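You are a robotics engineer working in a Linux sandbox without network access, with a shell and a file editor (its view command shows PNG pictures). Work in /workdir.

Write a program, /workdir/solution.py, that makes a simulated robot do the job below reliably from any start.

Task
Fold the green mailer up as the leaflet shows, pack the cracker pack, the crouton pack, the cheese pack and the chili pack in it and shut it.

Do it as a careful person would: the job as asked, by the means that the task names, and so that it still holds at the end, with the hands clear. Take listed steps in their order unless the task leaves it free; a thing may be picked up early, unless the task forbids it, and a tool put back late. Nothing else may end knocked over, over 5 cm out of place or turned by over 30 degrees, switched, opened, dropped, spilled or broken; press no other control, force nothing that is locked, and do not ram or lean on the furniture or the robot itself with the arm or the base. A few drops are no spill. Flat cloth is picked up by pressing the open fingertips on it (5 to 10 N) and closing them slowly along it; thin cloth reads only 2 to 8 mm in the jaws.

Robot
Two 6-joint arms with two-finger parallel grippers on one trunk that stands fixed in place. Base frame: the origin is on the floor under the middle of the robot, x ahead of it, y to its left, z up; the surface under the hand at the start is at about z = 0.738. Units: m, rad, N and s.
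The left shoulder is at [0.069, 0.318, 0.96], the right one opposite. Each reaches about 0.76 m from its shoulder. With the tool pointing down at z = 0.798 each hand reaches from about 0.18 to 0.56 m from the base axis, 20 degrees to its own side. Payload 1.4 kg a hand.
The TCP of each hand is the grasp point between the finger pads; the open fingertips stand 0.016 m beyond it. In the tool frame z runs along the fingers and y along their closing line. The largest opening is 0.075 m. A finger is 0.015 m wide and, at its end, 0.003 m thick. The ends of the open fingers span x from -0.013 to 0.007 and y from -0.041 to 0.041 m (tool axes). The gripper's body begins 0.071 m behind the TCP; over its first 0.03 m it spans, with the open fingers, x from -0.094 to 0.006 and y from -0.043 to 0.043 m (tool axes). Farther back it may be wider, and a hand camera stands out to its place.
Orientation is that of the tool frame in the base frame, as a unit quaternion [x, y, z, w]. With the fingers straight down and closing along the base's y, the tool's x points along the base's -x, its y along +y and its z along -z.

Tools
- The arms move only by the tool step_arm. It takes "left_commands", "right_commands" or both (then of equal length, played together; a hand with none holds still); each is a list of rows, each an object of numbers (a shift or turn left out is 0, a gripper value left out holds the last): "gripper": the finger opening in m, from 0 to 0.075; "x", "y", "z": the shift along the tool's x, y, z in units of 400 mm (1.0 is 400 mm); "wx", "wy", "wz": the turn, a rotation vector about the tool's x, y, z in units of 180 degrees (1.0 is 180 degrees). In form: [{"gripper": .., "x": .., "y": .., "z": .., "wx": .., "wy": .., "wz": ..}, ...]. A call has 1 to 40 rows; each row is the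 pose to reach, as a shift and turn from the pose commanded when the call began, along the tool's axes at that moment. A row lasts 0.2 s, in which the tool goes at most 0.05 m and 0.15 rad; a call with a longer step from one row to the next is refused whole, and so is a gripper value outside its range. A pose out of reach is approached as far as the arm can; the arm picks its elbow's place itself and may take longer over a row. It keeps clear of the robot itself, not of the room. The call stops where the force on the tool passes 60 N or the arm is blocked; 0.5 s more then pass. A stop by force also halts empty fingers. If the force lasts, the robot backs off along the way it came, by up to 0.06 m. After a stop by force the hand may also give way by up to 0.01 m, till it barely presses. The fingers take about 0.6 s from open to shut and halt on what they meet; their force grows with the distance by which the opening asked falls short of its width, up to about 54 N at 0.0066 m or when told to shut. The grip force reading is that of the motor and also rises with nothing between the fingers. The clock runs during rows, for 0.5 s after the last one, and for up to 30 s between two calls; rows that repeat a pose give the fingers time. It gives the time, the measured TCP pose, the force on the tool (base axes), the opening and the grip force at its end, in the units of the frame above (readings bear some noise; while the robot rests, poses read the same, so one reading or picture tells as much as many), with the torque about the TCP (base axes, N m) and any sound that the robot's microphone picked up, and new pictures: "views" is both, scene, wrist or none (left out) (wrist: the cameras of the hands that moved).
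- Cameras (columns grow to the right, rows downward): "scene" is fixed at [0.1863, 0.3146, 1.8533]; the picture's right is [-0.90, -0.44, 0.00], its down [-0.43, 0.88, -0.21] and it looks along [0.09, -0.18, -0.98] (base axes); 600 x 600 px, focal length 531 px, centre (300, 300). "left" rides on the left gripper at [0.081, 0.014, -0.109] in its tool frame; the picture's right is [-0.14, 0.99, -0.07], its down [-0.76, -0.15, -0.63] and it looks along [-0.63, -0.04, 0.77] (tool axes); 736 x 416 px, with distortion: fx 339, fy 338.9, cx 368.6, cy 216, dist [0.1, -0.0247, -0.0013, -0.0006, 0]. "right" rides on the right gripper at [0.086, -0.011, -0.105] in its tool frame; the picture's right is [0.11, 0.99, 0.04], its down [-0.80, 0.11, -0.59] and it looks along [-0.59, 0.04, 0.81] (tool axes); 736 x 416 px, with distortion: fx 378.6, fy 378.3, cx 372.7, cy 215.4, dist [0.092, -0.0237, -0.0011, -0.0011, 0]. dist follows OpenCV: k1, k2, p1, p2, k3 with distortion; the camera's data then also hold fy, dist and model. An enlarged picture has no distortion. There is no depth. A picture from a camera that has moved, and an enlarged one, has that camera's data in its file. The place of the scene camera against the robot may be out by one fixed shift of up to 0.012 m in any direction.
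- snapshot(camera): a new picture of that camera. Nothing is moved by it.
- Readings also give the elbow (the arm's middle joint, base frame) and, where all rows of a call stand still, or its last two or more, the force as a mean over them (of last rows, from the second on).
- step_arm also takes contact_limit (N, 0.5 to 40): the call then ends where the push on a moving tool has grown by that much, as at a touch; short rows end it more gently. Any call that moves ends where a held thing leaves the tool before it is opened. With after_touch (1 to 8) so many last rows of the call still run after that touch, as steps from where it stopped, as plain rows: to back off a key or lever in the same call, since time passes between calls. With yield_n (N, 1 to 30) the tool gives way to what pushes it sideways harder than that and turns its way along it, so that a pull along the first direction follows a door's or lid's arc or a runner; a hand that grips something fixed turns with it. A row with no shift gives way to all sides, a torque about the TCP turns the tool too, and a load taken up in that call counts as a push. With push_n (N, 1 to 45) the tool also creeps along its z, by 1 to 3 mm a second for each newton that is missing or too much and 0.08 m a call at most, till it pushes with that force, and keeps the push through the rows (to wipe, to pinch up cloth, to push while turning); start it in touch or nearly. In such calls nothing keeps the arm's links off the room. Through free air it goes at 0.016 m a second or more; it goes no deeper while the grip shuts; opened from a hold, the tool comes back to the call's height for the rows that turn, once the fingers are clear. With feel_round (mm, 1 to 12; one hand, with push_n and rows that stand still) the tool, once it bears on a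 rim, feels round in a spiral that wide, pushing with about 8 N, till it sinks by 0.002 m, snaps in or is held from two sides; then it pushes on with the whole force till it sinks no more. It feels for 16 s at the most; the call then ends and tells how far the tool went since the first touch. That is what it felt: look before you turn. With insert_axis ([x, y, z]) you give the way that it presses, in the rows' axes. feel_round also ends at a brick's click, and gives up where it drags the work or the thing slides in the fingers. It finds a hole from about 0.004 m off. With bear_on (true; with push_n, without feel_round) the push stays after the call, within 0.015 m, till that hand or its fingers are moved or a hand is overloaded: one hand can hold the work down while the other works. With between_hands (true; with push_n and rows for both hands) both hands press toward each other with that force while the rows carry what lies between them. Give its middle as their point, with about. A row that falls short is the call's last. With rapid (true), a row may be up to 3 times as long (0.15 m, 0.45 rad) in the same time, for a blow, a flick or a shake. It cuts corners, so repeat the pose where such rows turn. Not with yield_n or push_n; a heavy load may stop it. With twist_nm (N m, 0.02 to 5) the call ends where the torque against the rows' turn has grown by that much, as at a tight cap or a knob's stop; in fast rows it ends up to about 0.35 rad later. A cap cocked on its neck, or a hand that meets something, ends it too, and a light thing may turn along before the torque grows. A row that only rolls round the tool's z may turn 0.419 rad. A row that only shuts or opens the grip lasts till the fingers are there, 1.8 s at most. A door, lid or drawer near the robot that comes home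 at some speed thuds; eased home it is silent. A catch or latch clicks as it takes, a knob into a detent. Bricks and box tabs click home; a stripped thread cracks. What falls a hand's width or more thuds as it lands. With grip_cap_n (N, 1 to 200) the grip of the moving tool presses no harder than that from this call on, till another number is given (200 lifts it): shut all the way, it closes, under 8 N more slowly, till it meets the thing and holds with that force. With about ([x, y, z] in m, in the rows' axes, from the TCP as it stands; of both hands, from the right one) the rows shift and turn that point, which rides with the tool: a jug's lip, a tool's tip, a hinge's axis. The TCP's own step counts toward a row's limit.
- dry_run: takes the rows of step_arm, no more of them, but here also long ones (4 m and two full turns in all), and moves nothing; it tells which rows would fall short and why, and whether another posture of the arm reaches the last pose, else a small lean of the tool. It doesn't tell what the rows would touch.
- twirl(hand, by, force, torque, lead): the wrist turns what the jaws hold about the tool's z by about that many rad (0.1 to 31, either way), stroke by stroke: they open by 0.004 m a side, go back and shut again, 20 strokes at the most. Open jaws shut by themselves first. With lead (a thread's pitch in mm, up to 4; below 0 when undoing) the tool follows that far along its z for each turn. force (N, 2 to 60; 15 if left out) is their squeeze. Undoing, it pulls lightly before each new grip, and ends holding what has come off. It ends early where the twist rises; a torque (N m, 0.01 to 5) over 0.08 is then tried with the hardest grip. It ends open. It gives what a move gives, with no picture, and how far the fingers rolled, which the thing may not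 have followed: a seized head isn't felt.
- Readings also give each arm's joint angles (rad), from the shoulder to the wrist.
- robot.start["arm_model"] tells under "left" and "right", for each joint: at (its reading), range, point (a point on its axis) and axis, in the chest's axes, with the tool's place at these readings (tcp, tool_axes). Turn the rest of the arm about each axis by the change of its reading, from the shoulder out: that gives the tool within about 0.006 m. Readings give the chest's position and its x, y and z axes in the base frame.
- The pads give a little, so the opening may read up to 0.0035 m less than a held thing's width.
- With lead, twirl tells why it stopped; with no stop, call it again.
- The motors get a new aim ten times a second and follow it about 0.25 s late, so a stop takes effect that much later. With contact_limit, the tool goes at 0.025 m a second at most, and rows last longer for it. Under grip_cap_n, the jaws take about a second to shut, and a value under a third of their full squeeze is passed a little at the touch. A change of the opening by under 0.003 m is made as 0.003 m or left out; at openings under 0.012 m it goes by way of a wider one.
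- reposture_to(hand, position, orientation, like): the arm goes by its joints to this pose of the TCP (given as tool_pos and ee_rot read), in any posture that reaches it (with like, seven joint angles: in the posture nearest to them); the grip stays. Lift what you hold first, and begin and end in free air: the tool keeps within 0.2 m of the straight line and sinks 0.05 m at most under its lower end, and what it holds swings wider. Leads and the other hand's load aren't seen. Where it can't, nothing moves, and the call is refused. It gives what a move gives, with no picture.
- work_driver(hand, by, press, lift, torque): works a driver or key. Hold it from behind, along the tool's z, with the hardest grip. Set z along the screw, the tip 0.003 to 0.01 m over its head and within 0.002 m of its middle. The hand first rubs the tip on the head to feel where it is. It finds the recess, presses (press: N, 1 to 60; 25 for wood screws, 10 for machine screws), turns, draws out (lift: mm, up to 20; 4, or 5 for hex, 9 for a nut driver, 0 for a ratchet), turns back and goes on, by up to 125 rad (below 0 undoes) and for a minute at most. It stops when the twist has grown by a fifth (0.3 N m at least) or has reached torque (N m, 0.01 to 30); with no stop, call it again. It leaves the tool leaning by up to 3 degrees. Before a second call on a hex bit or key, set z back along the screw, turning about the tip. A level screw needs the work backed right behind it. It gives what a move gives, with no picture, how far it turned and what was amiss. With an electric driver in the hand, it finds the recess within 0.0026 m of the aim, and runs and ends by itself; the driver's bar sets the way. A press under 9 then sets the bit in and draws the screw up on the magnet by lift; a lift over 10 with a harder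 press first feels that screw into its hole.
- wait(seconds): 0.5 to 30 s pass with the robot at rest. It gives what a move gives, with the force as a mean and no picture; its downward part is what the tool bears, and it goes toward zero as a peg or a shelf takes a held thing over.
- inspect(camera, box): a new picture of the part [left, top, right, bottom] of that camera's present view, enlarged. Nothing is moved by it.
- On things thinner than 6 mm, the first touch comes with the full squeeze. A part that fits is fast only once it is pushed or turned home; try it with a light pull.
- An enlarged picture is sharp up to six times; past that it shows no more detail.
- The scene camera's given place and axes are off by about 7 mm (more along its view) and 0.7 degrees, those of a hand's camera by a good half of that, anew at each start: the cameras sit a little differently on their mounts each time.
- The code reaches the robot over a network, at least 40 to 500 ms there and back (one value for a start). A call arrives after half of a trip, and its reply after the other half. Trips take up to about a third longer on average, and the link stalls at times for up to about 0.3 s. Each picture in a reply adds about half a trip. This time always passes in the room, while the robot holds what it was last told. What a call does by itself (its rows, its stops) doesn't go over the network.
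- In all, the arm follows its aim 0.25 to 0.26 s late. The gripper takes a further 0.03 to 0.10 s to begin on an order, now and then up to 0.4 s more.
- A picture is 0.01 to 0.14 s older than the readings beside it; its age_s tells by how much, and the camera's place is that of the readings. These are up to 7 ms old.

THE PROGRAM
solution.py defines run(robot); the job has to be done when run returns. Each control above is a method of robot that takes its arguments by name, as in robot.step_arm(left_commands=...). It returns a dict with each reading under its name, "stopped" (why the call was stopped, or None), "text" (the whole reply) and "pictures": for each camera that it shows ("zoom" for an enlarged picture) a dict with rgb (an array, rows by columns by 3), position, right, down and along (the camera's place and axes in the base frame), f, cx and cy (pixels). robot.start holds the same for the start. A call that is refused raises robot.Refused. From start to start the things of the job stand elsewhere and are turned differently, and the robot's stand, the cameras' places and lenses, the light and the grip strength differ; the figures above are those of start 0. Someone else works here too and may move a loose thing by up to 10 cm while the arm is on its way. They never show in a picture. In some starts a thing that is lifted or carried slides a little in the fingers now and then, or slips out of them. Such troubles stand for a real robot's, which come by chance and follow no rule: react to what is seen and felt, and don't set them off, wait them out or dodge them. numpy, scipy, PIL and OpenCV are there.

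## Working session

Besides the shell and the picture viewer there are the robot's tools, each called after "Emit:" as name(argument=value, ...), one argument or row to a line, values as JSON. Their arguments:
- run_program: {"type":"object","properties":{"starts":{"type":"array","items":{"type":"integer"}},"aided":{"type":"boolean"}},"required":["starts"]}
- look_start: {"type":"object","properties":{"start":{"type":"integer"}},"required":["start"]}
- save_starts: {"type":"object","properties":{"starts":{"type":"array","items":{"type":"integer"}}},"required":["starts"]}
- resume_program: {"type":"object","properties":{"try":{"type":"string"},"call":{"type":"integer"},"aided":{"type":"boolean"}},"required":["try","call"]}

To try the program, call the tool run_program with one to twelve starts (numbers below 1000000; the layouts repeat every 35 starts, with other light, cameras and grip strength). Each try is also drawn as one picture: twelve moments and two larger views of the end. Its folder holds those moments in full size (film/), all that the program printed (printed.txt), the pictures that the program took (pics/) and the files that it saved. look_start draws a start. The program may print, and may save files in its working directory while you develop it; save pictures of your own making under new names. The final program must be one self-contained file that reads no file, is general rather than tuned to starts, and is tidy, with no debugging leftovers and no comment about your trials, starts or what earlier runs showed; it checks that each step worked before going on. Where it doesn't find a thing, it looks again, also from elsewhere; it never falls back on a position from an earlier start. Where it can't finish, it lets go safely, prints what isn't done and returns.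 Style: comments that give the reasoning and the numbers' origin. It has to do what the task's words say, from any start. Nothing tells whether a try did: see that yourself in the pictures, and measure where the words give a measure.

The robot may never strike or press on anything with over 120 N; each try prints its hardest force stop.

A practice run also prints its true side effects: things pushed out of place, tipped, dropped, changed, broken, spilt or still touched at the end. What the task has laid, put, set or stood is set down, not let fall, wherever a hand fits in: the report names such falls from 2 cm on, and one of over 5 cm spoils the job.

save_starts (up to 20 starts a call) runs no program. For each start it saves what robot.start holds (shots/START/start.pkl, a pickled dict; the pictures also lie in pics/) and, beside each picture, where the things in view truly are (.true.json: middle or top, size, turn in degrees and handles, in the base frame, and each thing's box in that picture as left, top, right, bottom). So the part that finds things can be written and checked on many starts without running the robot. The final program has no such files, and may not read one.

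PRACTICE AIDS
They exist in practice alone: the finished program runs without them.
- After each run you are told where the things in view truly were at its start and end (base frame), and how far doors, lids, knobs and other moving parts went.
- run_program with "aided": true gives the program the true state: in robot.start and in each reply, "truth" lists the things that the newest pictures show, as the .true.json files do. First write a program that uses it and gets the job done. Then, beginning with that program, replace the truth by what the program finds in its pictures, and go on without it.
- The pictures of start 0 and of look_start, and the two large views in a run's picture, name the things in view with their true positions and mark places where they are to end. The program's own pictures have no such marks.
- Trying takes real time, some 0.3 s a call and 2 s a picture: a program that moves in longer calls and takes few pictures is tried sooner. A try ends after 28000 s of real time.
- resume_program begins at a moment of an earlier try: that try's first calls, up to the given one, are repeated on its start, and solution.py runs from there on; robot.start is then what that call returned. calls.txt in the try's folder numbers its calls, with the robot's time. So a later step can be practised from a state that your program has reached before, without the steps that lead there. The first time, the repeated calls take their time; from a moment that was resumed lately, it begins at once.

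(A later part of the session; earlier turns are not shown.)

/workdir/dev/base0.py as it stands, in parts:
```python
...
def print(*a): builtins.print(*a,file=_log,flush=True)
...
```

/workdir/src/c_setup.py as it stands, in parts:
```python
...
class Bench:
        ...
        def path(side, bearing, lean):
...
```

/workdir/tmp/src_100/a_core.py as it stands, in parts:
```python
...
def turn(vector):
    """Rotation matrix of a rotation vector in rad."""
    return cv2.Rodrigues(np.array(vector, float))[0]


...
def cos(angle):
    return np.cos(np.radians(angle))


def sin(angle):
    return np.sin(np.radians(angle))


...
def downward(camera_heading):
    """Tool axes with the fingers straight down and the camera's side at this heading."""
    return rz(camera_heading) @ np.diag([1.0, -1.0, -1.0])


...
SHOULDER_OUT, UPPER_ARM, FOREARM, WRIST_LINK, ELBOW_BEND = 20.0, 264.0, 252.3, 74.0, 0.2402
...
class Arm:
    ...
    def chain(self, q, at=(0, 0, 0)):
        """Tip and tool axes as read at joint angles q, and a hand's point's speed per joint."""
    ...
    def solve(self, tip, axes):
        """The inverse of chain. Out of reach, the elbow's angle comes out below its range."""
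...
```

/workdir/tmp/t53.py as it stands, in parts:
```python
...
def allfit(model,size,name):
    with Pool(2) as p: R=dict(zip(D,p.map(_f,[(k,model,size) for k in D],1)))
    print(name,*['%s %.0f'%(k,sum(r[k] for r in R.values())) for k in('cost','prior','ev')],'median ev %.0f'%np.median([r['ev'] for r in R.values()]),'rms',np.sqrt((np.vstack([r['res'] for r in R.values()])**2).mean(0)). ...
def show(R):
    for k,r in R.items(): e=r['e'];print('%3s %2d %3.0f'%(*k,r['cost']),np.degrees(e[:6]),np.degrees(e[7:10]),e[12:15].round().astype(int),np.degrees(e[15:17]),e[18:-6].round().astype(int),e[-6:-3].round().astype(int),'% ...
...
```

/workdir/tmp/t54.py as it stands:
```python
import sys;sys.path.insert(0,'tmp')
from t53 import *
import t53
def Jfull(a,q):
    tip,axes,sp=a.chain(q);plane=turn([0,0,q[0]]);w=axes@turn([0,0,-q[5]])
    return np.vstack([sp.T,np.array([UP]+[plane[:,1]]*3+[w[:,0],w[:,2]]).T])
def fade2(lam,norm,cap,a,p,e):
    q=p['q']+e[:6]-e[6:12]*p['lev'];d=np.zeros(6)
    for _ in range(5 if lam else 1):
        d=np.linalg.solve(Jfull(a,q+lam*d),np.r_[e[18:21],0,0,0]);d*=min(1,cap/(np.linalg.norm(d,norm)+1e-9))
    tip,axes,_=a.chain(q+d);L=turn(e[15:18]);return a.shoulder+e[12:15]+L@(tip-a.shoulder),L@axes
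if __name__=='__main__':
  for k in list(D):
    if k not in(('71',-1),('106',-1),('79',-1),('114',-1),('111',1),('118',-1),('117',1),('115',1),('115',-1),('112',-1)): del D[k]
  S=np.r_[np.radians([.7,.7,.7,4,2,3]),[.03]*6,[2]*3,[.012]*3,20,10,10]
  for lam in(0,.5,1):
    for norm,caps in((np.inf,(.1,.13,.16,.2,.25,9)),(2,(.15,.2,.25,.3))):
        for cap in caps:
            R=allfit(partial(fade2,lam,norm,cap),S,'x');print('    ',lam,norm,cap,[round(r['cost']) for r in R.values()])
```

```bash
cd /workdir && cat > tmp/t55.py <<'E'
import sys;sys.path.insert(0,'tmp')
from t54 import *
S=np.r_[np.radians([.7,.7,.7,4,2,3]),[.03]*6,[2]*3,[.012]*3,20,10,10]
R=allfit(partial(fade2,.5,np.inf,.155),S,'fade');show(R)
E=np.array([r['e'] for r in R.values()]);X=np.c_[np.degrees(E[:,3:6]),np.ones(len(E))]
np.set_printoptions(precision=2)
for name,Y in(('c',E[:,18:21]),('zero',np.degrees(E[:,:3])),('flex',np.degrees(E[:,6:12])),('sh',E[:,12:15]),('lean',np.degrees(E[:,15:18])),('cam',E[:,-6:-3]),('camrot',np.degrees(E[:,-3:]))):
    B=np.linalg.lstsq(X,Y,rcond=None)[0];print(name);print(B.T,(Y-X@B).std(0))
E
time OMP_NUM_THREADS=1 python3 tmp/t55.py
```

```text
fade cost 1790 prior 514 ev 5613 median ev 115 rms [0.71, 0.78, 0.7, 0.78, 0.74, 0.76]
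105 -1  32 [ 0.1  0.2 -0.1 -1.1  0.4  0.7] [ 0.7 -0.2  1.9] [ 0  0  0] [-0.2 -0.9] [-7  1 -2] [-6 -4 -2] 1.3
105  1  72 [-0.4  1.3 -0.1 -0.1 -2.3  0.3] [ 1.3 -0.8  1.7] [ 0  0  0] [ 0.4 -1.7] [-4 -3 -3] [-1  0 -5] 2.8
107 -1  28 [ 0.2 -0.0  0.2  0.0 -0.0 -4.9] [ 1.1 -1.1  2.1] [ 0  0  0] [ 0.1 -0.7] [-3  0 -1] [ 0  0  5] 1.7
107  1  74 [ 0.3 -0.8  0.4 -1.9 -0.3  2.1] [ 2.0 -0.3 -1.0] [ 0  0  0] [-0.3 -0.9] [-2 -5 -2] [ 4 -2 -4] 1.9
108 -1  19 [ 0.3 -0.1  0.3  3.4  0.9  0.8] [ 1.0  0.2  1.0] [ 0  0  0] [ 0.2 -0.8] [13 -2 -4] [-5 -2  4] 1.2
108  1  16 [ 0.1  0.1  0.4  0.7  0.1 -3.4] [ 0.4 -0.2  0.1] [ 0  0  0] [-0.2 -0.5] [ 5  1 -2] [-4 -4  1] 0.9
 70 -1  28 [ 0.1  0.5 -0.3 -1.0  0.2  0.9] [-0.1 -0.5  3.1] [ 0  0  0] [-0.2 -1.0] [-8  1 -2] [ 3  2  1] 1.9
 70  1  27 [-0.7  0.3 -0.1 -0.2 -2.3 -0.4] [ 0.9 -0.1  1.3] [ 0  0  0] [-0.2 -0.7] [-6  0 -1] [ 1  2 -1] 1.5
 71 -1  61 [ 0.3  0.5  0.3  5.5  0.9 -2.4] [ 0.8  0.3  1.3] [-3 -3 -2] [ 0.2 -1.1] [ 25   4   0] [ 1  1  1] 2.3
 71  1  31 [ 0.3  0.2  0.0 -2.8  0.8  0.1] [ 1.3 -0.9  1.9] [ 0  0  0] [-0.1 -1.1] [-10  -2  -1] [-1  2  1] 1.9
 78 -1  51 [-0.1  0.7 -0.1 -1.5 -0.7  2.8] [ 0.5  0.2  1.0] [ 0  0  0] [ 0.1 -1.3] [-7 -1  0] [10  0 -5] 2.1
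 78  1  15 [-0.1 -0.2 -0.2  1.3 -0.9  2.6] [ 1.2 -0.5  0.6] [ 0  0  0] [-0.3 -0.8] [ 2 -2 -4] [ 0 -2  1] 1.1
 79 -1  40 [ 0.1  0.1  0.4  6.9 -1.6  1.3] [-0.2  0.6  0.9] [ 0 -1  1] [ 0.7 -0.3] [28 -7 -2] [ 2  2 -3] 2.2
 79  1  35 [ 0.1  0.7 -0.2 -0.2  0.8 -0.7] [ 0.9 -0.6  1.3] [ 0  0  0] [ 0.1 -0.9] [-2  1 -1] [-2 -1 -1] 3.1
 81 -1  17 [-0.3 -0.1 -0.0  0.1 -1.3  0.7] [ 0.5 -0.4  1.1] [ 0  0  0] [ 0.0 -0.5] [ 0  0 -1] [-1 -4  0] 1.2
 81  1  34 [ 0.0  0.3  0.2  0.9  1.2 -1.0] [ 0.1 -0.6  2.0] [ 0  0  0] [-0.2 -0.6] [ 1  2  0] [-4 -1  4] 1.7
 86 -1  27 [ 0.3  0.3  0.0 -2.3  1.4  0.6] [ 0.4 -0.3  2.5] [ 0  0  0] [ 0.1 -1.0] [-11   0   0] [-2 -1  0] 1.5
 86  1  38 [ 0.6 -0.3  0.2  2.8  1.6 -4.2] [ 1.0 -0.4  1.2] [ 0  0  0] [-0.4 -0.5] [12  1 -3] [-7 -1  6] 2.3
 88 -1  19 [ 0.2  0.3  0.6  2.2  0.1 -4.1] [ 0.6  0.3  1.7] [ 0  0  0] [ 0.1 -1.1] [11  1 -3] [-2  0  1] 1.0
 88  1  26 [-0.2  0.3 -0.1 -0.2 -0.4  0.2] [ 1.4 -0.4  1.3] [ 0  0  0] [-0.0 -1.1] [-4 -1 -1] [ 3  0 -3] 1.7
 89 -1  22 [ 0.3 -0.2  0.3 -1.1 -0.1  2.8] [ 0.8  0.0  1.0] [ 0  0  0] [-0.1 -0.8] [-6 -5 -2] [-1 -3  1] 1.5
 89  1  26 [ 0.1  0.3  0.2 -3.3 -0.6  0.6] [ 0.5 -0.5  1.0] [ 0  0  0] [-0.4 -0.5] [-13  -4   4] [ 1 -2 -6] 2.0
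106 -1  61 [ 0.1  0.0  0.2  5.8  0.7 -2.1] [ 2.0  0.1  1.2] [-1 -3 -1] [-0.0 -0.7] [24  5 -2] [-1 -1 -3] 1.9
106  1  23 [ 0.2  0.3  0.0 -3.0  0.8 -0.1] [ 0.9 -1.1  1.9] [ 0  0  0] [-0.2 -0.6] [-10  -1   2] [ 1 -2 -3] 1.4
109 -1  40 [-0.1 -0.3  0.2 -2.4  0.8 -0.2] [ 0.6 -0.0  1.4] [ 0  0  0] [ 0.2 -0.5] [-10   4   2] [-1 -5 -1] 2.4
109  1  55 [-0.2 -0.0 -0.0  3.1 -1.2 -4.2] [ 0.6 -1.4  1.8] [ 0  0  0] [-0.4 -0.4] [ 8  0  0] [ 5 -1 -3] 2.9
110 -1  33 [ 0.2  0.4  0.2  2.3 -0.5  2.5] [ 0.5 -1.2  2.4] [ 0  0  0] [-0.1 -0.9] [ 4 -4 -2] [ 1 -2 -3] 1.9
110  1  41 [ 0.5  0.9 -0.1  2.5  0.7 -2.1] [ 0.6 -1.3  2.5] [ 0  0  0] [-0.2 -1.3] [ 9 -2 -2] [ 0 -3 -9] 2.1
111 -1  58 [-0.1  0.3  0.6  0.6 -0.0  1.0] [-0.6  0.1  2.2] [ 0  0  0] [ 0.0 -0.9] [ 4  0  0] [-1  1 -1] 2.3
111  1 168 [ 0.2 -0.0  1.0  4.6  2.1 -4.6] [ 1.4 -1.6 -2.7] [-5  5 -1] [ 0.2 -0.9] [24 -1  0] [-2  1  3] 3.8
112 -1  44 [ 0.1 -0.0 -0.1 -3.4  0.4 -1.8] [ 0.8 -1.2  2.5] [ 0  0  0] [-0.2 -0.4] [-17   1   0] [ 2  1 -5] 2.0
112  1  74 [-0.1  0.7 -0.0 -0.0  1.6 -0.0] [ 0.7 -1.8  1.6] [ 0  0  0] [ 0.3 -0.3] [-8  1  1] [ 1  2  1] 3.9
114 -1  37 [ 0.0  0.0  0.8  6.6 -1.5  1.0] [ 0.3  0.4  0.7] [ 0 -1  0] [ 0.7 -0.6] [30 -7 -3] [-3 -2  8] 1.3
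114  1  19 [ 0.0  0.5 -0.0 -0.4  0.8 -0.7] [ 0.6 -0.6  1.4] [ 0  0  0] [-0.1 -0.6] [-4  2  1] [ 1 -2 -1] 2.0
115 -1  40 [ 0.5  0.2  0.2 -3.3  2.8 -2.9] [ 1.2 -0.2  1.6] [ 0  0  0] [-0.0 -0.9] [-15   6   3] [ 2  1 -4] 2.2
115  1  23 [-0.2  0.3  0.1  3.3 -2.4 -4.7] [ 0.7 -0.2  1.1] [ 0  0  0] [-0.5 -0.9] [13 -2 -4] [-3  1  4] 1.4
117 -1  18 [-0.1  0.0  0.4 -0.4 -0.2  1.3] [ 0.7 -0.6  1.0] [ 0  0  0] [ 0.2 -1.1] [ 0  0 -3] [-5 -1  3] 1.4
117  1  50 [ 0.3  0.8  0.1 -3.5  2.4  1.7] [ 0.6 -1.4  2.8] [ 0  0  0] [-0.2 -1.0] [-17   1   5] [ 3 -4 -1] 2.2
118 -1  44 [ 0.7  0.2  0.3 -5.9  1.3  1.2] [ 1.5 -0.5  1.4] [ 0 -2  0] [ 0.3 -0.7] [-24  -5   5] [-3 -1 -2] 2.4
118  1  48 [ 0.1  0.3  0.3  1.9  0.3  4.3] [ 1.0 -1.1  0.1] [ 1  0  0] [-0.3 -1.3] [ 7 -2 -4] [-7  4  7] 2.1
122 -1  42 [ 0.2  0.2  0.0 -0.9  1.8 -1.3] [ 0.5 -1.0  2.7] [ 0  0  0] [ 0.1 -0.6] [-5  5  1] [ 7 -3 -2] 1.7
122  1  25 [-0.4 -0.1  0.1  2.4 -2.4  0.5] [ 1.0  0.4  0.1] [ 0  0  0] [-0.7 -0.7] [ 9 -2  0] [ 3  0  4] 1.4
123 -1  34 [ 0.2  0.3  0.7  2.0  0.2 -4.0] [ 0.6  0.8  1.4] [ 0  0  0] [ 0.3 -1.2] [12  1 -2] [-5 -4  2] 1.2
123  1  24 [ 0.0  0.2  0.2 -0.5 -0.5  0.2] [ 1.5 -0.1  1.3] [ 0  0  0] [-0.1 -1.4] [-1 -1 -2] [-1 -3 -2] 1.8
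 85 -1  27 [ 0.0  0.2  0.3  1.3 -0.8  0.5] [ 0.5  0.3  1.3] [ 0  0  0] [ 0.0 -0.9] [ 6 -2 -1] [ 2  3 -1] 1.2
 85  1  27 [ 0.1 -0.5  0.2  0.1  0.6 -1.4] [ 1.4 -0.0  0.2] [ 0  0  0] [-0.1 -0.6] [ 1  1 -2] [-4  2 -1] 1.9
c
[[ 4.28  0.33 -0.13 -0.86]
 [-0.12  0.94 -0.53 -0.79]
 [-0.42  0.49 -0.08 -0.74]] [ 2.62  2.20  1.65]
zero
[[ 0.01  0.16  0.00  0.06]
 [-0.00  0.01  0.00  0.20]
 [ 0.04  0.05 -0.00  0.14]] [ 0.18  0.36  0.25]
flex
[[-0.00  0.00 -0.00  0.00]
 [-0.03  0.02 -0.02  0.80]
 [ 0.05 -0.13  0.02 -0.42]
 [-0.12  0.03 -0.03  1.37]
 [ 0.05  0.12  0.01  0.75]
 [ 0.01  0.07  0.00  0.67]] [ 0.00  0.50  0.56  0.94  0.69  0.43]
sh
[[-0.11 -0.27  0.07 -0.05]
 [-0.04  0.06 -0.08 -0.14]
 [-0.07 -0.11  0.02 -0.07]] [ 0.73  0.93  0.35]
lean
[[ 0.03  0.05  0.02 -0.04]
 [ 0.00  0.02 -0.02 -0.84]
 [ 0.01  0.15  0.00  0.06]] [ 0.26  0.29  0.17]
cam
[[-0.30 -0.54  0.04 -0.21]
 [ 0.15 -0.07  0.01 -0.80]
 [ 0.52  0.33  0.04 -0.53]] [ 3.31  2.02  3.19]
camrot
[[-0.00 -0.04  0.01  0.02]
 [ 0.00 -0.02 -0.01 -0.11]
 [-0.01  0.01  0.02  0.04]] [ 0.29  0.23  0.10]
real	0m20.057s
user	0m38.916s
sys	0m0.086s
```

```bash
cd /workdir && cat > tmp/t56.py <<'E'
import sys;sys.path.insert(0,'tmp')
from t54 import *
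QREF={}
def ref(a,r,z,roll):
    k=(a.side,r,z,roll)
    if k not in QREF:
        t=a.shoulder+(r,0,z);q=a.solve(t,downward(180));QREF[k]=t,q,a.chain(q)[2]
    return QREF[k]
def tied(kind,cap,r,z,a,p,e):
    t0,q0,sp=ref(a,r,z,0);q=p['q']+e[:6]-e[6:12]*p['lev'];tip,axes,_=a.chain(q)
    c=e[12:15]-(e[:6]-e[6:12]*sp[:,2]/1000)@sp;w=e[15:18];mv=c+np.cross(w,tip-t0)
    if kind=='none': return tip+mv,turn(w)@axes
    if kind=='ik': d=a.solve(tip+mv,turn(w)@axes)-q
    if kind in('J','Jp','Jp2'): d=np.linalg.solve(Jfull(a,q),np.r_[mv,w])
    s=min(1,cap/(np.abs(d).max()+1e-9))
    if kind=='Jp': return tip+s*mv,turn(s*w)@axes
    if kind=='Jp2': return tip+s*mv,turn(w)@axes
    return a.chain(q+s*d)[:2]
if __name__=='__main__':
  S=np.r_[np.radians([.7,.7,.7,3.5,1.5,2.5]),[.025]*6,[3]*3,[.012]*3]
  for kind,cap in(('none',9),('ik',.13),('ik',.15),('ik',.17),('ik',.19),('J',.13),('J',.15),('J',.17),('Jp',.15),('Jp2',.15)):
    R=allfit(partial(tied,kind,cap,380,-180),S,'x');print('    ',kind,cap,[round(R[k]['cost']) for k in(('71',-1),('106',-1),('79',-1),('114',-1),('111',1),('118',-1))])
E
time OMP_NUM_THREADS=1 python3 tmp/t56.py
```

```text
x cost 2921 prior 624 ev 6240 median ev 107 rms [1.59, 1.02, 0.77, 0.8, 0.76, 0.77]
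     none 9 [171, 176, 118, 106, 819, 62]
x cost 1930 prior 575 ev 5276 median ev 107 rms [0.75, 0.83, 0.72, 0.82, 0.76, 0.72]
     ik 0.13 [54, 42, 72, 67, 176, 42]
x cost 1863 prior 565 ev 5205 median ev 107 rms [0.72, 0.8, 0.71, 0.8, 0.75, 0.72]
     ik 0.15 [54, 37, 50, 44, 169, 39]
x cost 1873 prior 567 ev 5213 median ev 107 rms [0.74, 0.8, 0.71, 0.79, 0.75, 0.72]
     ik 0.17 [64, 40, 43, 40, 171, 45]
x cost 1933 prior 582 ev 5268 median ev 107 rms [0.79, 0.8, 0.72, 0.79, 0.76, 0.72]
     ik 0.19 [69, 52, 52, 52, 178, 61]
x cost 1847 prior 568 ev 5191 median ev 107 rms [0.67, 0.78, 0.73, 0.81, 0.76, 0.71]
     J 0.13 [51, 46, 54, 46, 114, 46]
x cost 1811 prior 564 ev 5150 median ev 107 rms [0.66, 0.76, 0.73, 0.79, 0.76, 0.7]
     J 0.15 [57, 47, 44, 37, 104, 41]
x cost 1855 prior 572 ev 5192 median ev 107 rms [0.71, 0.76, 0.74, 0.79, 0.77, 0.71]
     J 0.17 [68, 57, 53, 52, 99, 44]
x cost 1813 prior 567 ev 5150 median ev 107 rms [0.66, 0.76, 0.72, 0.79, 0.77, 0.71]
     Jp 0.15 [63, 45, 44, 38, 109, 41]
x cost 1858 prior 572 ev 5194 median ev 107 rms [0.67, 0.76, 0.73, 0.79, 0.76, 0.78]
     Jp2 0.15 [63, 59, 44, 37, 145, 44]
real	1m13.945s
user	2m22.757s
sys	0m0.377s
```

```bash
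cd /workdir && cat > tmp/t57.py <<'E'
import sys;sys.path.insert(0,'tmp')
from t56 import *
def simple(cap,r,z,mean,a,p,e):
    e=e[:18]+mean
    t0,q0,sp=ref(a,r,z,0);q=p['q']+e[:6]-e[6:12]*p['lev'];tip,axes,_=a.chain(q)
    c=e[12:15]-(e[:6]-e[6:12]*sp[:,2]/1000)@sp;w=e[15:18]
    pf=q[1]+q[2]-ELBOW_BEND;out=UPPER_ARM*np.sin(q[1])+FOREARM*np.sin(pf);v=np.array([out*np.cos(q[0]),out*np.sin(q[0]),UPPER_ARM*np.cos(q[1])+FOREARM*np.cos(pf)])
    s=min(1,cap*UPPER_ARM*FOREARM*np.sin(q[2]-ELBOW_BEND)/(abs((c+np.cross(w,a.shoulder-t0))@v)+1e-9))
    return tip+s*(c+np.cross(w,tip-t0)),turn(s*w)@axes
if __name__=='__main__':
  Z=np.zeros(18);M=Z.copy();M[7:12]=.015;M[16]=-.015;M2=Z.copy();M2[16]=-.015
  def SS(z=(.7,.7,.7,3.5,1.5,2.5),f=[.025]*6,s=3,l=(.012,)*3): return np.r_[np.radians(z),f,[s]*3,l]
  for n,(r,z,mean,S) in dict(a=(380,-180,Z,SS()),r300=(300,-180,Z,SS()),r450=(450,-180,Z,SS()),z100=(380,-100,Z,SS()),mean=(380,-180,M,SS(f=[.015]*6,l=(.008,)*3)),mean2=(380,-180,M2,SS(l=(.008,)*3)),
     z5=(380,-180,Z,SS(z=(.5,.5,.5,3.5,1.5,2.5))),z3=(380,-180,Z,SS(z=(.57,.57,.57,2.86,2.86,2.86))),s2=(380,-180,Z,SS(s=2)),f=(380,-180,Z,SS(f=[.015]*3+[.03]*3))).items():
    R=allfit(partial(simple,.15,r,z,mean),S,n)
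E
time OMP_NUM_THREADS=1 python3 tmp/t57.py
```

```text
a cost 1821 prior 568 ev 5159 median ev 107 rms [0.66, 0.77, 0.72, 0.79, 0.77, 0.71]
r300 cost 1817 prior 568 ev 5153 median ev 107 rms [0.66, 0.77, 0.72, 0.79, 0.77, 0.71]
r450 cost 1825 prior 569 ev 5165 median ev 107 rms [0.66, 0.77, 0.72, 0.79, 0.77, 0.71]
z100 cost 1817 prior 565 ev 5153 median ev 107 rms [0.66, 0.77, 0.72, 0.79, 0.77, 0.71]
mean cost 1772 prior 491 ev 4925 median ev 100 rms [0.66, 0.77, 0.77, 0.79, 0.78, 0.69]
mean2 cost 1773 prior 526 ev 5030 median ev 103 rms [0.65, 0.77, 0.72, 0.79, 0.78, 0.71]
z5 cost 1851 prior 581 ev 5136 median ev 106 rms [0.66, 0.78, 0.72, 0.8, 0.78, 0.71]
z3 cost 1822 prior 559 ev 5179 median ev 108 rms [0.66, 0.77, 0.72, 0.79, 0.77, 0.71]
s2 cost 1874 prior 601 ev 5124 median ev 106 rms [0.66, 0.78, 0.72, 0.8, 0.78, 0.72]
f cost 1831 prior 582 ev 5131 median ev 107 rms [0.66, 0.77, 0.72, 0.79, 0.76, 0.7]
real	0m47.016s
user	1m31.469s
sys	0m0.371s
```

```bash
cd /workdir && cp -r src tmp/src_103 && grep -n "\.error\|ERROR_SIZE\|slack" src/*.py dev/*.py | grep -v "^dev/e[0-9]" | cut -c1-150; cat dev/ed.py; cat tmp/lk.py | head -20; cat src/d_fold.py
```

```text
src/a_core.py:83:ERROR_SIZE = np.repeat([0.035, 0.035, 0.03, 0.03, 5.0, 0.012, 3.0, 0.008], 3)
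src/a_core.py:122:        self.error, self.trim = np.zeros(len(ERROR_SIZE)), np.zeros(6)
src/a_core.py:158:    def slack(self, q):
src/a_core.py:160:        return self.error[:6] - self.error[6:12] * self.chain(q)[2][:, 2] / 1000
src/a_core.py:165:        tip, axes, _ = self.chain(q + self.slack(q))
src/a_core.py:166:        lean = turn(self.error[15:18])
src/a_core.py:167:        return self.shoulder + self.error[12:15] + lean @ (tip - self.shoulder), lean @ axes
src/a_core.py:173:        return (tip + tool @ ((position - read_tip) @ read_axes + self.error[18:21]),
src/a_core.py:174:                tool @ turn(self.error[21:24]) @ read_axes.T @ axes)
src/a_core.py:178:        lean = turn(self.error[15:18])
src/a_core.py:179:        q = self.solve(self.shoulder + (aim.tip - self.shoulder - self.error[12:15]) @ lean,
src/a_core.py:181:        return (q - self.slack(q - self.error[:6]) + self.trim
src/b_vision.py:334:            arm.error = error * ERROR_SIZE
src/b_vision.py:343:    count, commands = 2 * len(ERROR_SIZE), [arm.command(arm.aim) - arm.trim for arm in arms]
src/b_vision.py:345:    start = np.concatenate([arm.error / ERROR_SIZE for arm in arms] + [firsts[0][0][2:]]
dev/f2.py:16:    for a in job.arms.values(): log(a.error/ERROR_SIZE)
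def sub(f,a,b,new):
    f=F[f];s=open(f).read();assert s.count(a)==1,(a,s.count(a));i=s.index(a);j=s.index(b,i) if b else len(s);open(f,'w').write(s[:i]+new+s[j:])
def rep(f,a,b):
    f=F[f];s=open(f).read();assert s.count(a)==1,(a,s.count(a));open(f,'w').write(s.replace(a,b))
import glob
F={x[4]:x for x in glob.glob('src/*.py')};F['h']='dev/hook.py'
import glob,json,sys,pickle,zlib,os
SRC=os.environ.get('SRC','src')
exec(''.join(open(f).read() for f in sorted(glob.glob(SRC+'/*.py'))))
np.set_printoptions(precision=2,suppress=True,linewidth=200)
def loadlk(f):
    d=pickle.loads(zlib.decompress(open(f,'rb').read()));V=[]
    for x in d['views']:
        v=View.__new__(View);vars(v).update(x,arm=True);v.rgb=cv2.imdecode(x['rgb'],1);v.sort_pixels();V.append(v)
    return V,d
def redo(V,d):
    j=Folder.__new__(Folder);j.mailer=Mailer(d['prior']);j.measure(V,*d['also'],**d['k']);return j.mailer
if __name__=='__main__':
    for n in(756,765):
        V,d=loadlk('runs/100_start110/lk_%d.pkz'%n);m=Mailer(d['post']).but(dict(x=463,y=-4,yaw=-89.5))
        for v in V: print(n,[(a,int(m.but(dict(lid=a)).mismatch([v]))) for a in range(25,62,4)])
        print(redo(V,d)['lid'])
    v=V[0];x=v.rgb[...,::-1].copy();x[(v.known>0)&(v.mask>.5)]=(0,255,0);x[(v.known>0)&(v.mask<=.5)]=(0,0,255);cv2.imwrite('tmp/z.png',x)
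    print(v.rgb[200:260:12,370:420:12].reshape(-1,3).tolist())
# ---------------------------------------------------------------- folding

# Postures of the hand that holds: its lean, how far that is toward the lid, and its roll.
LOW, LEANING, HIGH, STEEP, OUTWARD = (50, 0, 0), (40, 0, 0), (29, 0, 0), (20, 0, 90), (37, 0, 90)
BOARD_GRIP = 50


class Crease:
    """The circle about a crease, in the mailer's frame: out along the flat panel, then up."""

    def __init__(self, centre, out, length, up=UP):
        self.centre, self.out, self.up = np.array(centre, float), np.array(out, float), up
        self.length = length

    def along(self, angle):
        return cos(angle) * self.out + sin(angle) * self.up

    def at(self, angle, radius, behind=0.0):
        return self.centre + radius * self.along(angle) - behind * self.along(angle + 90)

    def angle_of(self, point):
        way = point - self.centre
        return (heading((way @ self.out, way @ self.up)) + 90) % 360 - 90

    def push(self, angle, radius, rest=0.0):
        """The force that folds it this far from where it rests. A new crease is a spring for 13
        degrees, a folded one for more; past that it yields at 1.2 N mm per mm of its length."""
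        share = np.clip((angle - rest) / (13 + 0.8 * rest), 0, 1)
        return 1.2 * self.length / radius * share * self.along(angle + 90)


def front_crease(x):
    return Crease((x, -64, 1.5), (0, -1, 0), 200)


class Folder(Bench):
    """Folds the tray. Card springs back by nearly half, so what has to stand by itself is
    folded well past its place; and the light blank is held down for every fold."""

    def look(self, sides=(LEFT, RIGHT), target=None, also=(), earlier=(), **ranges):
        """Measures where the mailer stands and the named creases, each within its range."""
        self.withdraw(target, sides)
        return self.measure([*earlier, *map(self.rig.view, sides)], also, **ranges)

    def measure(self, views, also=(), **ranges):
        ranges = {name.replace("_", " "): span for name, span in ranges.items()}
        angles = [dict(zip(ranges, values)) for values in product(
            *(np.arange(low, high + 1, 3.0 * len(ranges)) for low, high in ranges.values()))]

        def fit(mailer):
            mailer = mailer.scanned(views, angles, 4).fitted(views, STANCE + tuple(ranges) + also, (8, 4))
            return mailer.scanned(views, angles, 2).fitted(views, STANCE + tuple(ranges) + also, (4, 2))

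        fits = [fit(self.mailer)]
        # A true fit leaves a doubt of 0.1 at most. With more, the mailer may have been moved.
        if fits[0].doubt(views) > 0.13:
            stances = [{name: self.mailer[name] + d for name, d in zip(STANCE, by)}
                       for by in product(range(-120, 121, 30), range(-120, 121, 30), range(-40, 41, 20))]
            fits.append(fit(self.mailer.scanned(views, stances, 12).fitted(views, STANCE, (12, 8))))
        self.mailer = min(fits, key=lambda mailer: mailer.mismatch(views))
        return views

    def square(self, x):
        """The stance square before the robot at this distance, or as near as the table allows."""
        ahead, aside, _ = self.table.ahead
        return dict(x=max(x, 68 + (self.table.edge + 100 * abs(aside)) / ahead), y=0, yaw=-90)

    def hold_down(self, side, point, posture, press=20, tilt=0):
        """Presses the board down at this point, the hand leaning out of the other's way."""
        lean, toward, roll = side * np.array(posture)
        axes = rx(tilt) @ rz(toward) @ ry(lean) @ downward(roll - toward - 90)
        for _ in range(4):
            aim = self.mailer.aim((*point, BOARD), axes, pace=10)
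            self.come_down(side, *[replace(aim, force=-f * UP) for f in (0, 3, press)], height=110)
            self.look([-side])
            if np.linalg.norm(self.mailer.at(*point, BOARD) - aim.tip) < 20:
                return
            self.let_go(side)
            self.look()
        raise Trouble("the mailer won't stay under the hand that holds it")

    def pinch(self, side):
        """Shuts the fingers where they are; tells whether there is board between them."""
        arm = self.arms[side]
        self.rig.go(side, *[replace(arm.aim, grip=0)] * 2, grip_cap_n=BOARD_GRIP)
        return 0.8 < arm.width < 8

    def let_go(self, side):
        arm = self.arms[side]
        if 0.8 < arm.width < 20:
            eased = Aim(*arm.place())
            self.rig.go(side, eased, replace(eased, grip=25))
        if arm.aim.tip[2] < self.mailer["z"] + 150:
            self.lift_off(side, 110 * UP)
        self.withdraw(sides=[side])

    def braced(self, side, *aims, **options):
        """Leads a hand through its aims while the other, which holds the mailer, pushes back:
        the mailer slides under less than a third of the force that presses it down."""
        hold = self.arms[-side].aim
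        backing = [replace(hold, force=hold.force * UP - aim.force * (0.7, 0.7, 0)) for aim in aims]
        return self.rig.move({side: aims, -side: backing}, **options)

    def grip(self, side, aim_at, lead=0, **ranges):
        """Grips a raised panel at aim_at(), coming the last lead mm along the fingers. After a
        miss, it measures the mailer anew."""
        for _ in range(3):
            ready = replace(aim_at(), grip=36 + lead / 4, pace=10)
            before = ready.shifted(-lead * ready.axes[:, 2])
            self.come_down(side, before, ready, height=65 - lead / 2)
            if self.pinch(side):
                return
            self.rig.go(side, ready, before)
            self.let_go(side)
            self.look([side], **ranges)
        raise Trouble("the mailer won't be gripped")

    def prise(self, side, crease, radius, rest, axes):
        """Lifts a panel that lies (nearly) flat, so that it keeps a gap to get under.

        No finger fits under it. The jaws open, and the outer finger's pad, which grips twice as
        well as its back, pushes on the edge toward the crease and takes it up by friction."""
        def aim(angle, push=6.0, down=0.0, back=0):
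            force = bool(push) * crease.push(angle, radius, rest) - push * crease.along(angle)
            return self.mailer.aim(crease.at(angle, radius + back) - pad - depth * UP, axes,
                                   force - down * UP, grip=74, pace=6)

        axes = turn(np.radians(5) * np.cross(UP, crease.out)) @ axes   # the other finger clears
        pad = 37 * axes[:, 1] * np.sign(axes[:, 1] @ crease.out)
        depth = crease.at(rest, radius)[2]
        self.come_down(side, *[aim(rest, 0, 2.5, 7)] * 3, height=45)
        self.braced(side, *[aim(rest, down=down) for down in (2.5, 1, 1)],
                    *map(aim, np.arange(rest + 4, 50, 4)), aim(50), aim(50, 0))
        self.lift_off(side, self.mailer.axes @ (35 * crease.out + 30 * UP))

    def tip_up(self, side, crease, angle):
        """Starts a crease that is too stiff to be prised. The other hand holds the panel down,
        and this one, which grips the mailer, tips all the rest up about the crease."""
        def aim(tilt, share=0):
            spin = turn(np.radians(tilt) * self.mailer.axes @ np.cross(crease.out, UP))
            return replace(level, tip=pivot + spin @ (level.tip - pivot), axes=spin @ level.axes,
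                           force=self.mailer.axes @ crease.push(tilt, lever) * share)

        level, pivot = self.arms[side].aim, self.mailer.at(*crease.centre)
        lever = (self.mailer.local(level.tip) - crease.centre) @ crease.out
        while angle > 35 and self.arms[side].margin(aim(angle, 1)) < 0:
            angle -= 2
        rest = 0.6 * (angle - 12)
        self.rig.go(side, *[aim(tilt, 1) for tilt in np.linspace(0, angle, 8)], *[aim(angle, 1)] * 4,
                    aim((angle + rest) / 2, 0.5), aim(rest + 3))
        self.lift_off(-side, self.mailer.axes @ (70 * -side, 0, 70))
        self.rig.go(side, *map(aim, np.linspace(rest, 0, 4)))
        for hand in (-side, side):
            self.let_go(hand)

    def fold_over(self, side, crease, radius, axes, opening, rest, goal):
        """Pushes a panel that stands off the table over to the goal: with the side of the shut
        fingers or, if they have an opening, with the outer one's pad."""
        def aim(a, point, force, pace):
            grip = opening * np.interp(a, (45, 95), (1, 0.4))
            tipped = rx(np.interp(a, (25, 55), (-tilt, 0)))
            return self.mailer.aim(point - (grip / 2 or -3) * tipped @ crease.out, tipped @ axes, force,
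                                   grip=grip, pace=pace)

        def under(a, back=0):
            """The fingertip hangs past the edge, and pushes against it while it could slip."""
            against = np.interp(a, (35, 65), (2 + crease.length / radius, 0)) * (rest < 45)
            force = crease.push(a, radius, rest) - against * crease.along(a)
            return aim(a, crease.at(a, radius) + (1 + back) * crease.out + depth * axes[:, 2],
                       force * (not back), 10)

        def over(a, gain=1.0):
            return aim(a, crease.at(a, lever, 1.5), gain * crease.push(a, lever, rest), 8)

        # Where the edge lies under 60 mm from the robot's chest, the hand tilts away from that.
        tilt = np.clip((CHEST + 60 - self.mailer.at(*crease.at(rest, radius))[0]) / 1.5, 0, 9)
        lever = radius - 16
        depth = min(crease.at(rest, radius)[2] - opening * sin(tilt), 16)
        before = under(rest, 9 + 0.2 * rest - tilt / 2)
        if not self.come_down(side, before, before, *map(under, np.arange(rest, 85, 10)),
                              *[over(a, 0.8) for a in np.linspace(95, goal, 6)], height=45):
            return
        # The arm is a soft spring, so the force is trimmed till the fingertip is where it belongs.
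        gain = 0.8
        for _ in range(3):
            reached = crease.angle_of(self.mailer.local(self.arms[side].place()[0]))
            lag = np.radians(crease.angle_of(self.mailer.local(over(goal).tip)) - reached) * lever
            gain = np.clip(gain + 0.3 * lag / np.linalg.norm(crease.push(goal, lever)), 0, 3)
            self.rig.go(side, *[over(goal, gain)] * 5)
        self.rig.go(side, *[over(a, gain * share) for a, share in ((goal - 20, 0.6), (100, 0.2))],
                    under(70, 12), under(70, 20).shifted(35 * UP, pace=30))

    def stand_up(self, name, side, hold, fold, wanted, goals, also=(), target=None):
        """Holds the blank by hold() and folds a panel by fold(rest, goal), till it stands at the
        wanted angle by itself. If the farthest goal leaves it short, later steps draw it upright."""
        goal, held = goals[0], None
        for _ in range(10):
            if not held:
                hold()
                held = copy(self.mailer)
            rest = self.mailer[name]
            if rest > 58:
                goal = min(goal + 1.6 * (wanted + 3 - rest), goals[1])
            self.look([side], target, also, fold(rest, goal) or (), **{name: (0, 110)})
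            if self.mailer[name] >= (wanted if goal < goals[1] else 58):
                self.let_go(-side)
                return
            if self.mailer.off(held) > 25:      # it has slid under the hand
                self.let_go(-side)
                self.look(also=also)
                held = None
        raise Trouble(f"the {name} won't stay folded")

    def back_ear(self, side):
        def fold(rest, goal):
            # From 11 degrees on, its edge stands high enough for a fingertip to pass under.
            if rest > 11:
                self.fold_over(side, crease, 59.5, ry(15 * side) @ axes, 0, rest, goal)
            else:
                self.prise(side, crease, 59.5, max(rest, 0), axes)
            # Only a camera inside the crease's line sees the upright ear against the table.
            inside = self.mailer.at(80 * side, 190 - self.mailer["x"], 0)[1]
            self.rig.go(side, *[self.outlook(side, target, inside)] * 2)
            return [self.rig.view(side)]

        crease = Crease((100 * side, 86, 1.5), (side, 0, 0), 59)
        # On a far table the hands reach only if they lean toward the robot.
        tilt = np.interp(self.mailer["x"], (380, 500), (0, 31))
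        axes, target = rx(tilt) @ downward(-90), self.mailer.at(*crease.at(100, 60))
        # The second time, the holding hand has to keep clear of the ear that stands already.
        point, posture = ((0, 86), LEANING) if side == LEFT else ((-55, 86), STEEP)
        hold = partial(self.hold_down, -side, point, posture, tilt=tilt)
        self.stand_up(SIDE_NAME[side] + " back ear", side, hold, fold, 80, (155, 168), target=target)
        self.draw_blank()

    def ear_aim(self, side, angle, lean, press=0, corner=False, **more):
        """The grip on a back ear with the back wall at this angle, leaning toward the robot.

        Its middle is 56 mm from the crease and 52 degrees ahead of the wall. At the upright
        wall, only a grip on the ear's upper corner leaves the front ear room to come down."""
        radius, ahead = (66, 35) if corner else (56, 52)
        crease = Crease((100 * side, 64, 1.5), (0, 1, 0), 200)
        axes = rx(lean) @ downward(-90)
        tip = crease.at(angle + ahead, radius) + axes @ (4, 0, 12)
        return self.mailer.aim(tip, axes, -press * UP, pace=7, **more)

    def ear_lean(self, angle):
        """The least lean at which both hands reach, and keep their sloping side off the lid."""
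        for lean in np.arange(np.clip(angle - 52, -15, 29), 30, 3):
            if all(arm.margin(self.ear_aim(side, angle, lean, corner=angle > 25).shifted(up * UP)) > 0.1
                   for side, arm in self.arms.items() for up in (0, 110)):
                break
        return lean

    def wall_handle(self):
        angle = self.mailer["front wall"]
        return self.mailer.aim(front_crease(-35).at(angle, 41), rx(90 - angle) @ ry(-32) @ downward(180),
                               pace=8)

    def draw_to(self, stance, tolerance, handle, also=()):
        """Draws the mailer to a stance by the grip handle(), if it is more than that far off."""
        for _ in range(3):
            if self.mailer.off(self.mailer.but(stance)) < tolerance:
                return
            self.come_down(LEFT, replace(handle(), grip=36), height=55)
            if self.pinch(LEFT):
                lifted = replace(handle(), force=2 * UP)
                self.mailer = self.mailer.but(stance)
                self.rig.go(LEFT, lifted, replace(handle(), force=2 * UP), handle())
            self.let_go(LEFT)
            self.look(also=also)

    def draw_blank(self):
        """A standing ear is a handle for the way that pushes have left, or that the blank has slid."""
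        stance = {name: self.goal[name] for name in STANCE}
        if self.mailer.off(self.goal) > 30:
            route = [self.mailer, self.mailer.but(stance)]
            if self.clear_way(route, route):
                self.look()
            lean = min(self.ear_lean(0) + 12, 29)       # which reaches 70 mm farther
            self.draw_to(stance, 30, partial(self.ear_aim, LEFT, 0, lean))

    def square_up(self, tolerance, x=WORK_X, also=("lid",)):
        self.draw_to(self.square(x), tolerance, self.wall_handle, also)

    def grip_wall(self, side, out, lean, press):
        """Holds the front wall upright: pushed outward even lightly, it would lose some fold."""
        def aim(angle=None, down=0):
            angle = angle or self.mailer["front wall"]
            axes = rx(90 - angle) @ ry(lean * side) @ downward(90 * side - 90)
            return self.mailer.aim(front_crease(out * side).at(angle, 37), axes, -down * UP, pace=10)

        self.grip(side, aim, 25, front_wall=(30, 110))
        self.rig.go(side, aim(88), aim(88, press))

    def start_crease(self, name, side, crease, hold, take, angle):
        """Tips the mailer up by the hand on this side till the panel stays raised. It keeps 0.6
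        of what it is folded past 12 degrees; half of it will do, less 3 for the soft arm."""
        for more in (0, 4, 7):
            self.hold_down(-side, *hold)
            take()
            self.tip_up(side, crease, angle + more)
            self.look(**{name: (0, 50)})
            if self.mailer[name] > (angle - 12) / 2 - 4:
                return
        raise Trouble(f"the {name} won't come off the table")

    def front_wall(self):
        def hold():
            self.draw_blank()
            self.hold_down(RIGHT, (8, 5), HIGH, 24)

        self.start_crease("front wall", LEFT, Crease((0, -64, 1.5), (0, 1, 0), 200), ((25, -80), OUTWARD),
                          partial(self.grip, LEFT, lambda: self.ear_aim(LEFT, 0, self.ear_lean(0))), 54)
        # With the jaws open, the hand stays 40 mm farther from the robot's chest.
        fold = partial(self.fold_over, LEFT, front_crease(-40), 62.4, ry(-25) @ downward(180), 74)
        # Past 137 degrees its ears would meet the flat side walls.
        self.stand_up("front wall", LEFT, hold, fold, 75, (135, 137))

    def front_ear(self, side):
        """Sweeps the ear round against the standing wall, which the other hand grips."""
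        def hold():
            self.grip_wall(-side, 25, 32, 10)
            self.mailer["front wall"] = 88
            self.look([side], also=("front wall",))

        def sweep(rest, goal):
            def aim(angle, share=1.0):
                return self.mailer.aim(crease.at(angle, 42, 5), axes,
                                       share * crease.push(angle, 42, rest), pace=9)

            stands, wall = self.mailer["front wall"], front_crease(100 * side)
            crease = Crease(wall.at(stands, 20), (side, 0, 0), 59, wall.along(stands + 90))
            # Leaning outward by 43 degrees sets the fingers' sloping edge upright.
            axes = rx(90 - stands) @ ry(43 * side) @ downward(90 * side - 90)
            self.come_down(side, *map(aim, np.linspace(rest - 24, goal, 15)), height=75)
            self.rig.go(side, *[aim(goal)] * 10)
            self.rig.go(side, *[aim(a, (a - 80) / 100) for a in np.linspace(goal, 60, 6)],
                        aim(50).shifted(75 * UP, force=0 * UP, pace=30))

        self.stand_up(SIDE_NAME[side] + " front ear", side, hold, sweep, 80, (152, 180), ("front wall",))
        self.look(also=("front wall",))

    def lift_side(self, side):
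        self.square_up(35, min(self.mailer["x"], WORK_X), ("front wall",))   # never toward the leaflet
        self.start_crease(SIDE_NAME[side] + " outer wall", -side,
                          Crease((103.2 * side, 0, 1.5), (-side, 0, 0), 130), ((130 * side, 20), LOW, 18),
                          partial(self.grip_wall, -side, 50, 40, 0), 45)

    def back_wall(self):
        """Both hands turn the back wall up by its ears, and the right one stays to hold it: with
        its ears in, this wall can't be folded past upright. False if an ear escaped them."""
        def both(*rows, **options):
            self.rig.move({side: [aim(side, *row) for row in rows] for side in self.arms}, **options)

        angle = start = min(self.mailer["back wall"], 80)
        while angle < 83:
            # A stroke turns the hands to a lean of 38 degrees, midway between front ears and lid.
            lean, aim = self.ear_lean(angle), partial(self.ear_aim, corner=angle > 25)
            for side, arm in self.arms.items():
                ready = aim(side, angle, lean, grip=30)
                if angle == start:
                    self.come_down(side, ready, height=45)
                else:
                    loose = replace(arm.aim, force=0 * UP)
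                    self.rig.go(side, loose, replace(loose, grip=30), ready, ready)
                if not self.pinch(side):
                    return False
                self.rig.go(side, aim(side, angle, lean, 4))
            # Once the lid is off the table, they lift the mailer to its place. Pressed, it would jam.
            if angle > 30 and self.mailer.off(self.mailer.but(self.square(WORK_X))) > 5:
                both(*[(angle, lean, -3)] * 2)
                self.mailer.update(self.square(WORK_X))
                both(*[(angle, lean, -3)] * 4)
            turns = np.linspace(0, min(38 - lean, 88 - angle), 6)
            both(*[(angle + a, lean + a, 4) for a in turns])
            angle, lean = angle + turns[-1], lean + turns[-1]
        # In a light grip the ears can turn, so they come down on the floor and don't tip it.
        for press, cap in ((7, 12), (5, BOARD_GRIP)):
            both(*[(91, lean + 93 - angle, press)] * 4, grip_cap_n=cap)
        pinned = self.pin_ears()
        self.let_go(LEFT)
        self.look([LEFT], back_wall=(40, 95), front_wall=(70, 95))
        return pinned

    def ease_back(self, side, crease, gauge, start):
        """Turns a hand about the crease till the angle gauge(tip, axes) is 4 degrees less than at
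        the joint readings start. Friction swallows small moves, so it goes by the readings."""
        arm, pivot = self.arms[side], self.mailer.at(*crease.centre)
        for _ in range(12):
            lack = wrap(gauge(*arm.place(start)) - 4 - gauge(*arm.place()))
            if abs(lack) < 0.8:
                break
            spin = turn(np.radians(np.clip(lack, -2, 2)) * self.mailer.axes @ np.cross(crease.out, UP))
            self.rig.go(side, *[replace(arm.aim, tip=pivot + spin @ (arm.aim.tip - pivot),
                                        axes=arm.aim.axes if arm.aim.grip else spin @ arm.aim.axes)] * 2)

    def pin_ears(self):
        """The right hand holds both walls: its rail bears the front ear down, and its fingertips
        grip the back one. A side wall closes only between walls at 85 to 90 degrees, so each is
        turned till its ears stand on the floor, at 92, and eased back from there."""
        def aim(angle, press):
            # The rail's edge lies on the ear 22 mm from the wall: 64 mm from the wall's crease
            # and 20 degrees ahead of it.
            axes = rx(54) @ downward(-90)
            return self.mailer.aim(front.at(angle + 20, 64) - axes @ RAIL, axes,
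                                   -press * front.along(min(angle, 90) + 10), grip=30, pace=5, at=RAIL)

        def by_rail(tip, axes):
            return front.angle_of(self.mailer.local(tip + axes @ RAIL))

        def by_grip(_, axes):
            return back.angle_of(back.centre + axes[:, 2] @ self.mailer.axes)

        front, back = front_crease(99), Crease((-100, 64, 1.5), (0, 1, 0), 200)
        arm, stands, upright = self.arms[RIGHT], self.mailer["front wall"], self.arms[LEFT].read
        loose = replace(arm.aim, force=0 * UP)
        self.rig.go(RIGHT, loose, replace(loose, grip=30), aim(stands, 0).shifted(8 * UP),
                    aim(stands, 7), aim(stands, 7), aim(97, 7), aim(97, 7))
        self.ease_back(RIGHT, front, by_rail, arm.read)
        self.ease_back(LEFT, back, by_grip, upright)
        return self.pinch(RIGHT)

    def roll_side(self, side):
        """Raises the outer wall, rolls the inner one over the ears and squeezes its tabs home.

        The shut hand comes under the flap tilted, and opens as it lifts, so that its upper finger
        folds the inner wall over. Then it turns upright about the lower finger, which backs the
        outer wall, and slides down."""
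        def aim(out, up, tilt, grip, inward, down, **more):
            axes = ry(tilt * side) @ rx(47) @ downward(-90)      # leaning clear of the lid
            tip = np.array([side * (103.2 + out), 25, up]) + side * grip / 2 * axes[:, 1]
            return self.mailer.aim(tip, axes, (-side * inward, 0, -down), grip=grip, pace=7, **more)

        def bear(opening, press):
            return aim(opening / 2 - 3.4 if opening < 10 else 2, 12, 0, opening, 0, press, at=RAIL)

        path = [aim(*row) for row in (
            (160, 12, 50, 0, 0, 0), (112, 12, 50, 0, 0.5, 0), (90, 55, 50, 0, 1, -0.8),
            (65, 62, 50, 36, 1.5, -0.5), (45, 50, 50, 60, 2, 0), (2, 48, 50, 60, 2.5, 1.5),
            (2, 48, 35, 50, 2.5, 2.5), (2, 46, 20, 45, 2, 3.5), (2, 35, 10, 42, 1.5, 3.5),
            (2, 20, 0, 42, 1.5, 2))]
        arm, clicks = self.arms[side], self.rig.clicks
        self.come_down(side, path[0], height=80)
        self.braced(side, *path, *[bear(42, 22)] * 3, bear(36, 15))
        for press in (25, 30, 35):
            # The tabs scrape the floor and have to lift the inner wall by 2 mm, which the pads'
            # friction hinders. Each squeeze gains some; the double wall reads 9 mm at last.
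            for _ in range(10):
                self.braced(side, *[bear(min(arm.width + 8, 30), 8)] * 3, *[bear(0, 8)] * 3,
                            *[bear(0, 3)] * 3, grip_cap_n=200)
                if arm.width < 10.5:
                    break
            self.braced(side, *[bear(0, press)] * 4, *[bear(20, press)] * 3, grip_cap_n=4)
            if self.rig.clicks > clicks:
                self.rig.go(side, bear(0, 10), bear(0, 10), grip_cap_n=BOARD_GRIP)
                self.mailer.update({f"{SIDE_NAME[side]} {part}": 90 for part in (
                    "outer wall", "wall top", "inner wall", "front ear", "back ear")})
                return True
        self.braced(side, *path[::-1])
        self.lift_off(side, 90 * UP)
        return False

    def loose_walls(self, *sides):
        return tuple(f"{SIDE_NAME[side]} {part}" for side in sides
                     for part in ("outer wall", "wall top", "inner wall"))

    def left_wall(self):
        """Sets the back wall up and locks it with the left wall, on which the left hand stays."""
        for least in (82, 82, 81, 79):      # the cameras tell the walls' angles within 3 degrees
            self.look(also=self.loose_walls(LEFT, RIGHT) + ("front wall",), back_wall=(0, 75))
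            if (self.back_wall() and min(self.mailer["front wall"], self.mailer["back wall"]) > least
                    and self.roll_side(LEFT)):
                self.mailer.update({"front wall": 88, "back wall": 88})
                self.let_go(RIGHT)
                return
            for side in self.arms:
                self.let_go(side)
        raise Trouble("the left wall's tabs won't click home")

    def right_wall(self):
        for _ in range(3):
            self.look([RIGHT], also=self.loose_walls(RIGHT)[1:] + ("lid",), right_outer_wall=(0, 60))
            if self.roll_side(RIGHT):
                for side in self.arms:
                    self.let_go(side)
                self.look(also=("lid",))
                return
        raise Trouble("the right wall's tabs won't click home")

    def fold_tray(self):
        self.back_ear(LEFT)
        self.back_ear(RIGHT)
        self.front_wall()
        self.front_ear(LEFT)
        self.front_ear(RIGHT)
        self.lift_side(LEFT)
        self.lift_side(RIGHT)
        self.left_wall()
        self.right_wall()
```

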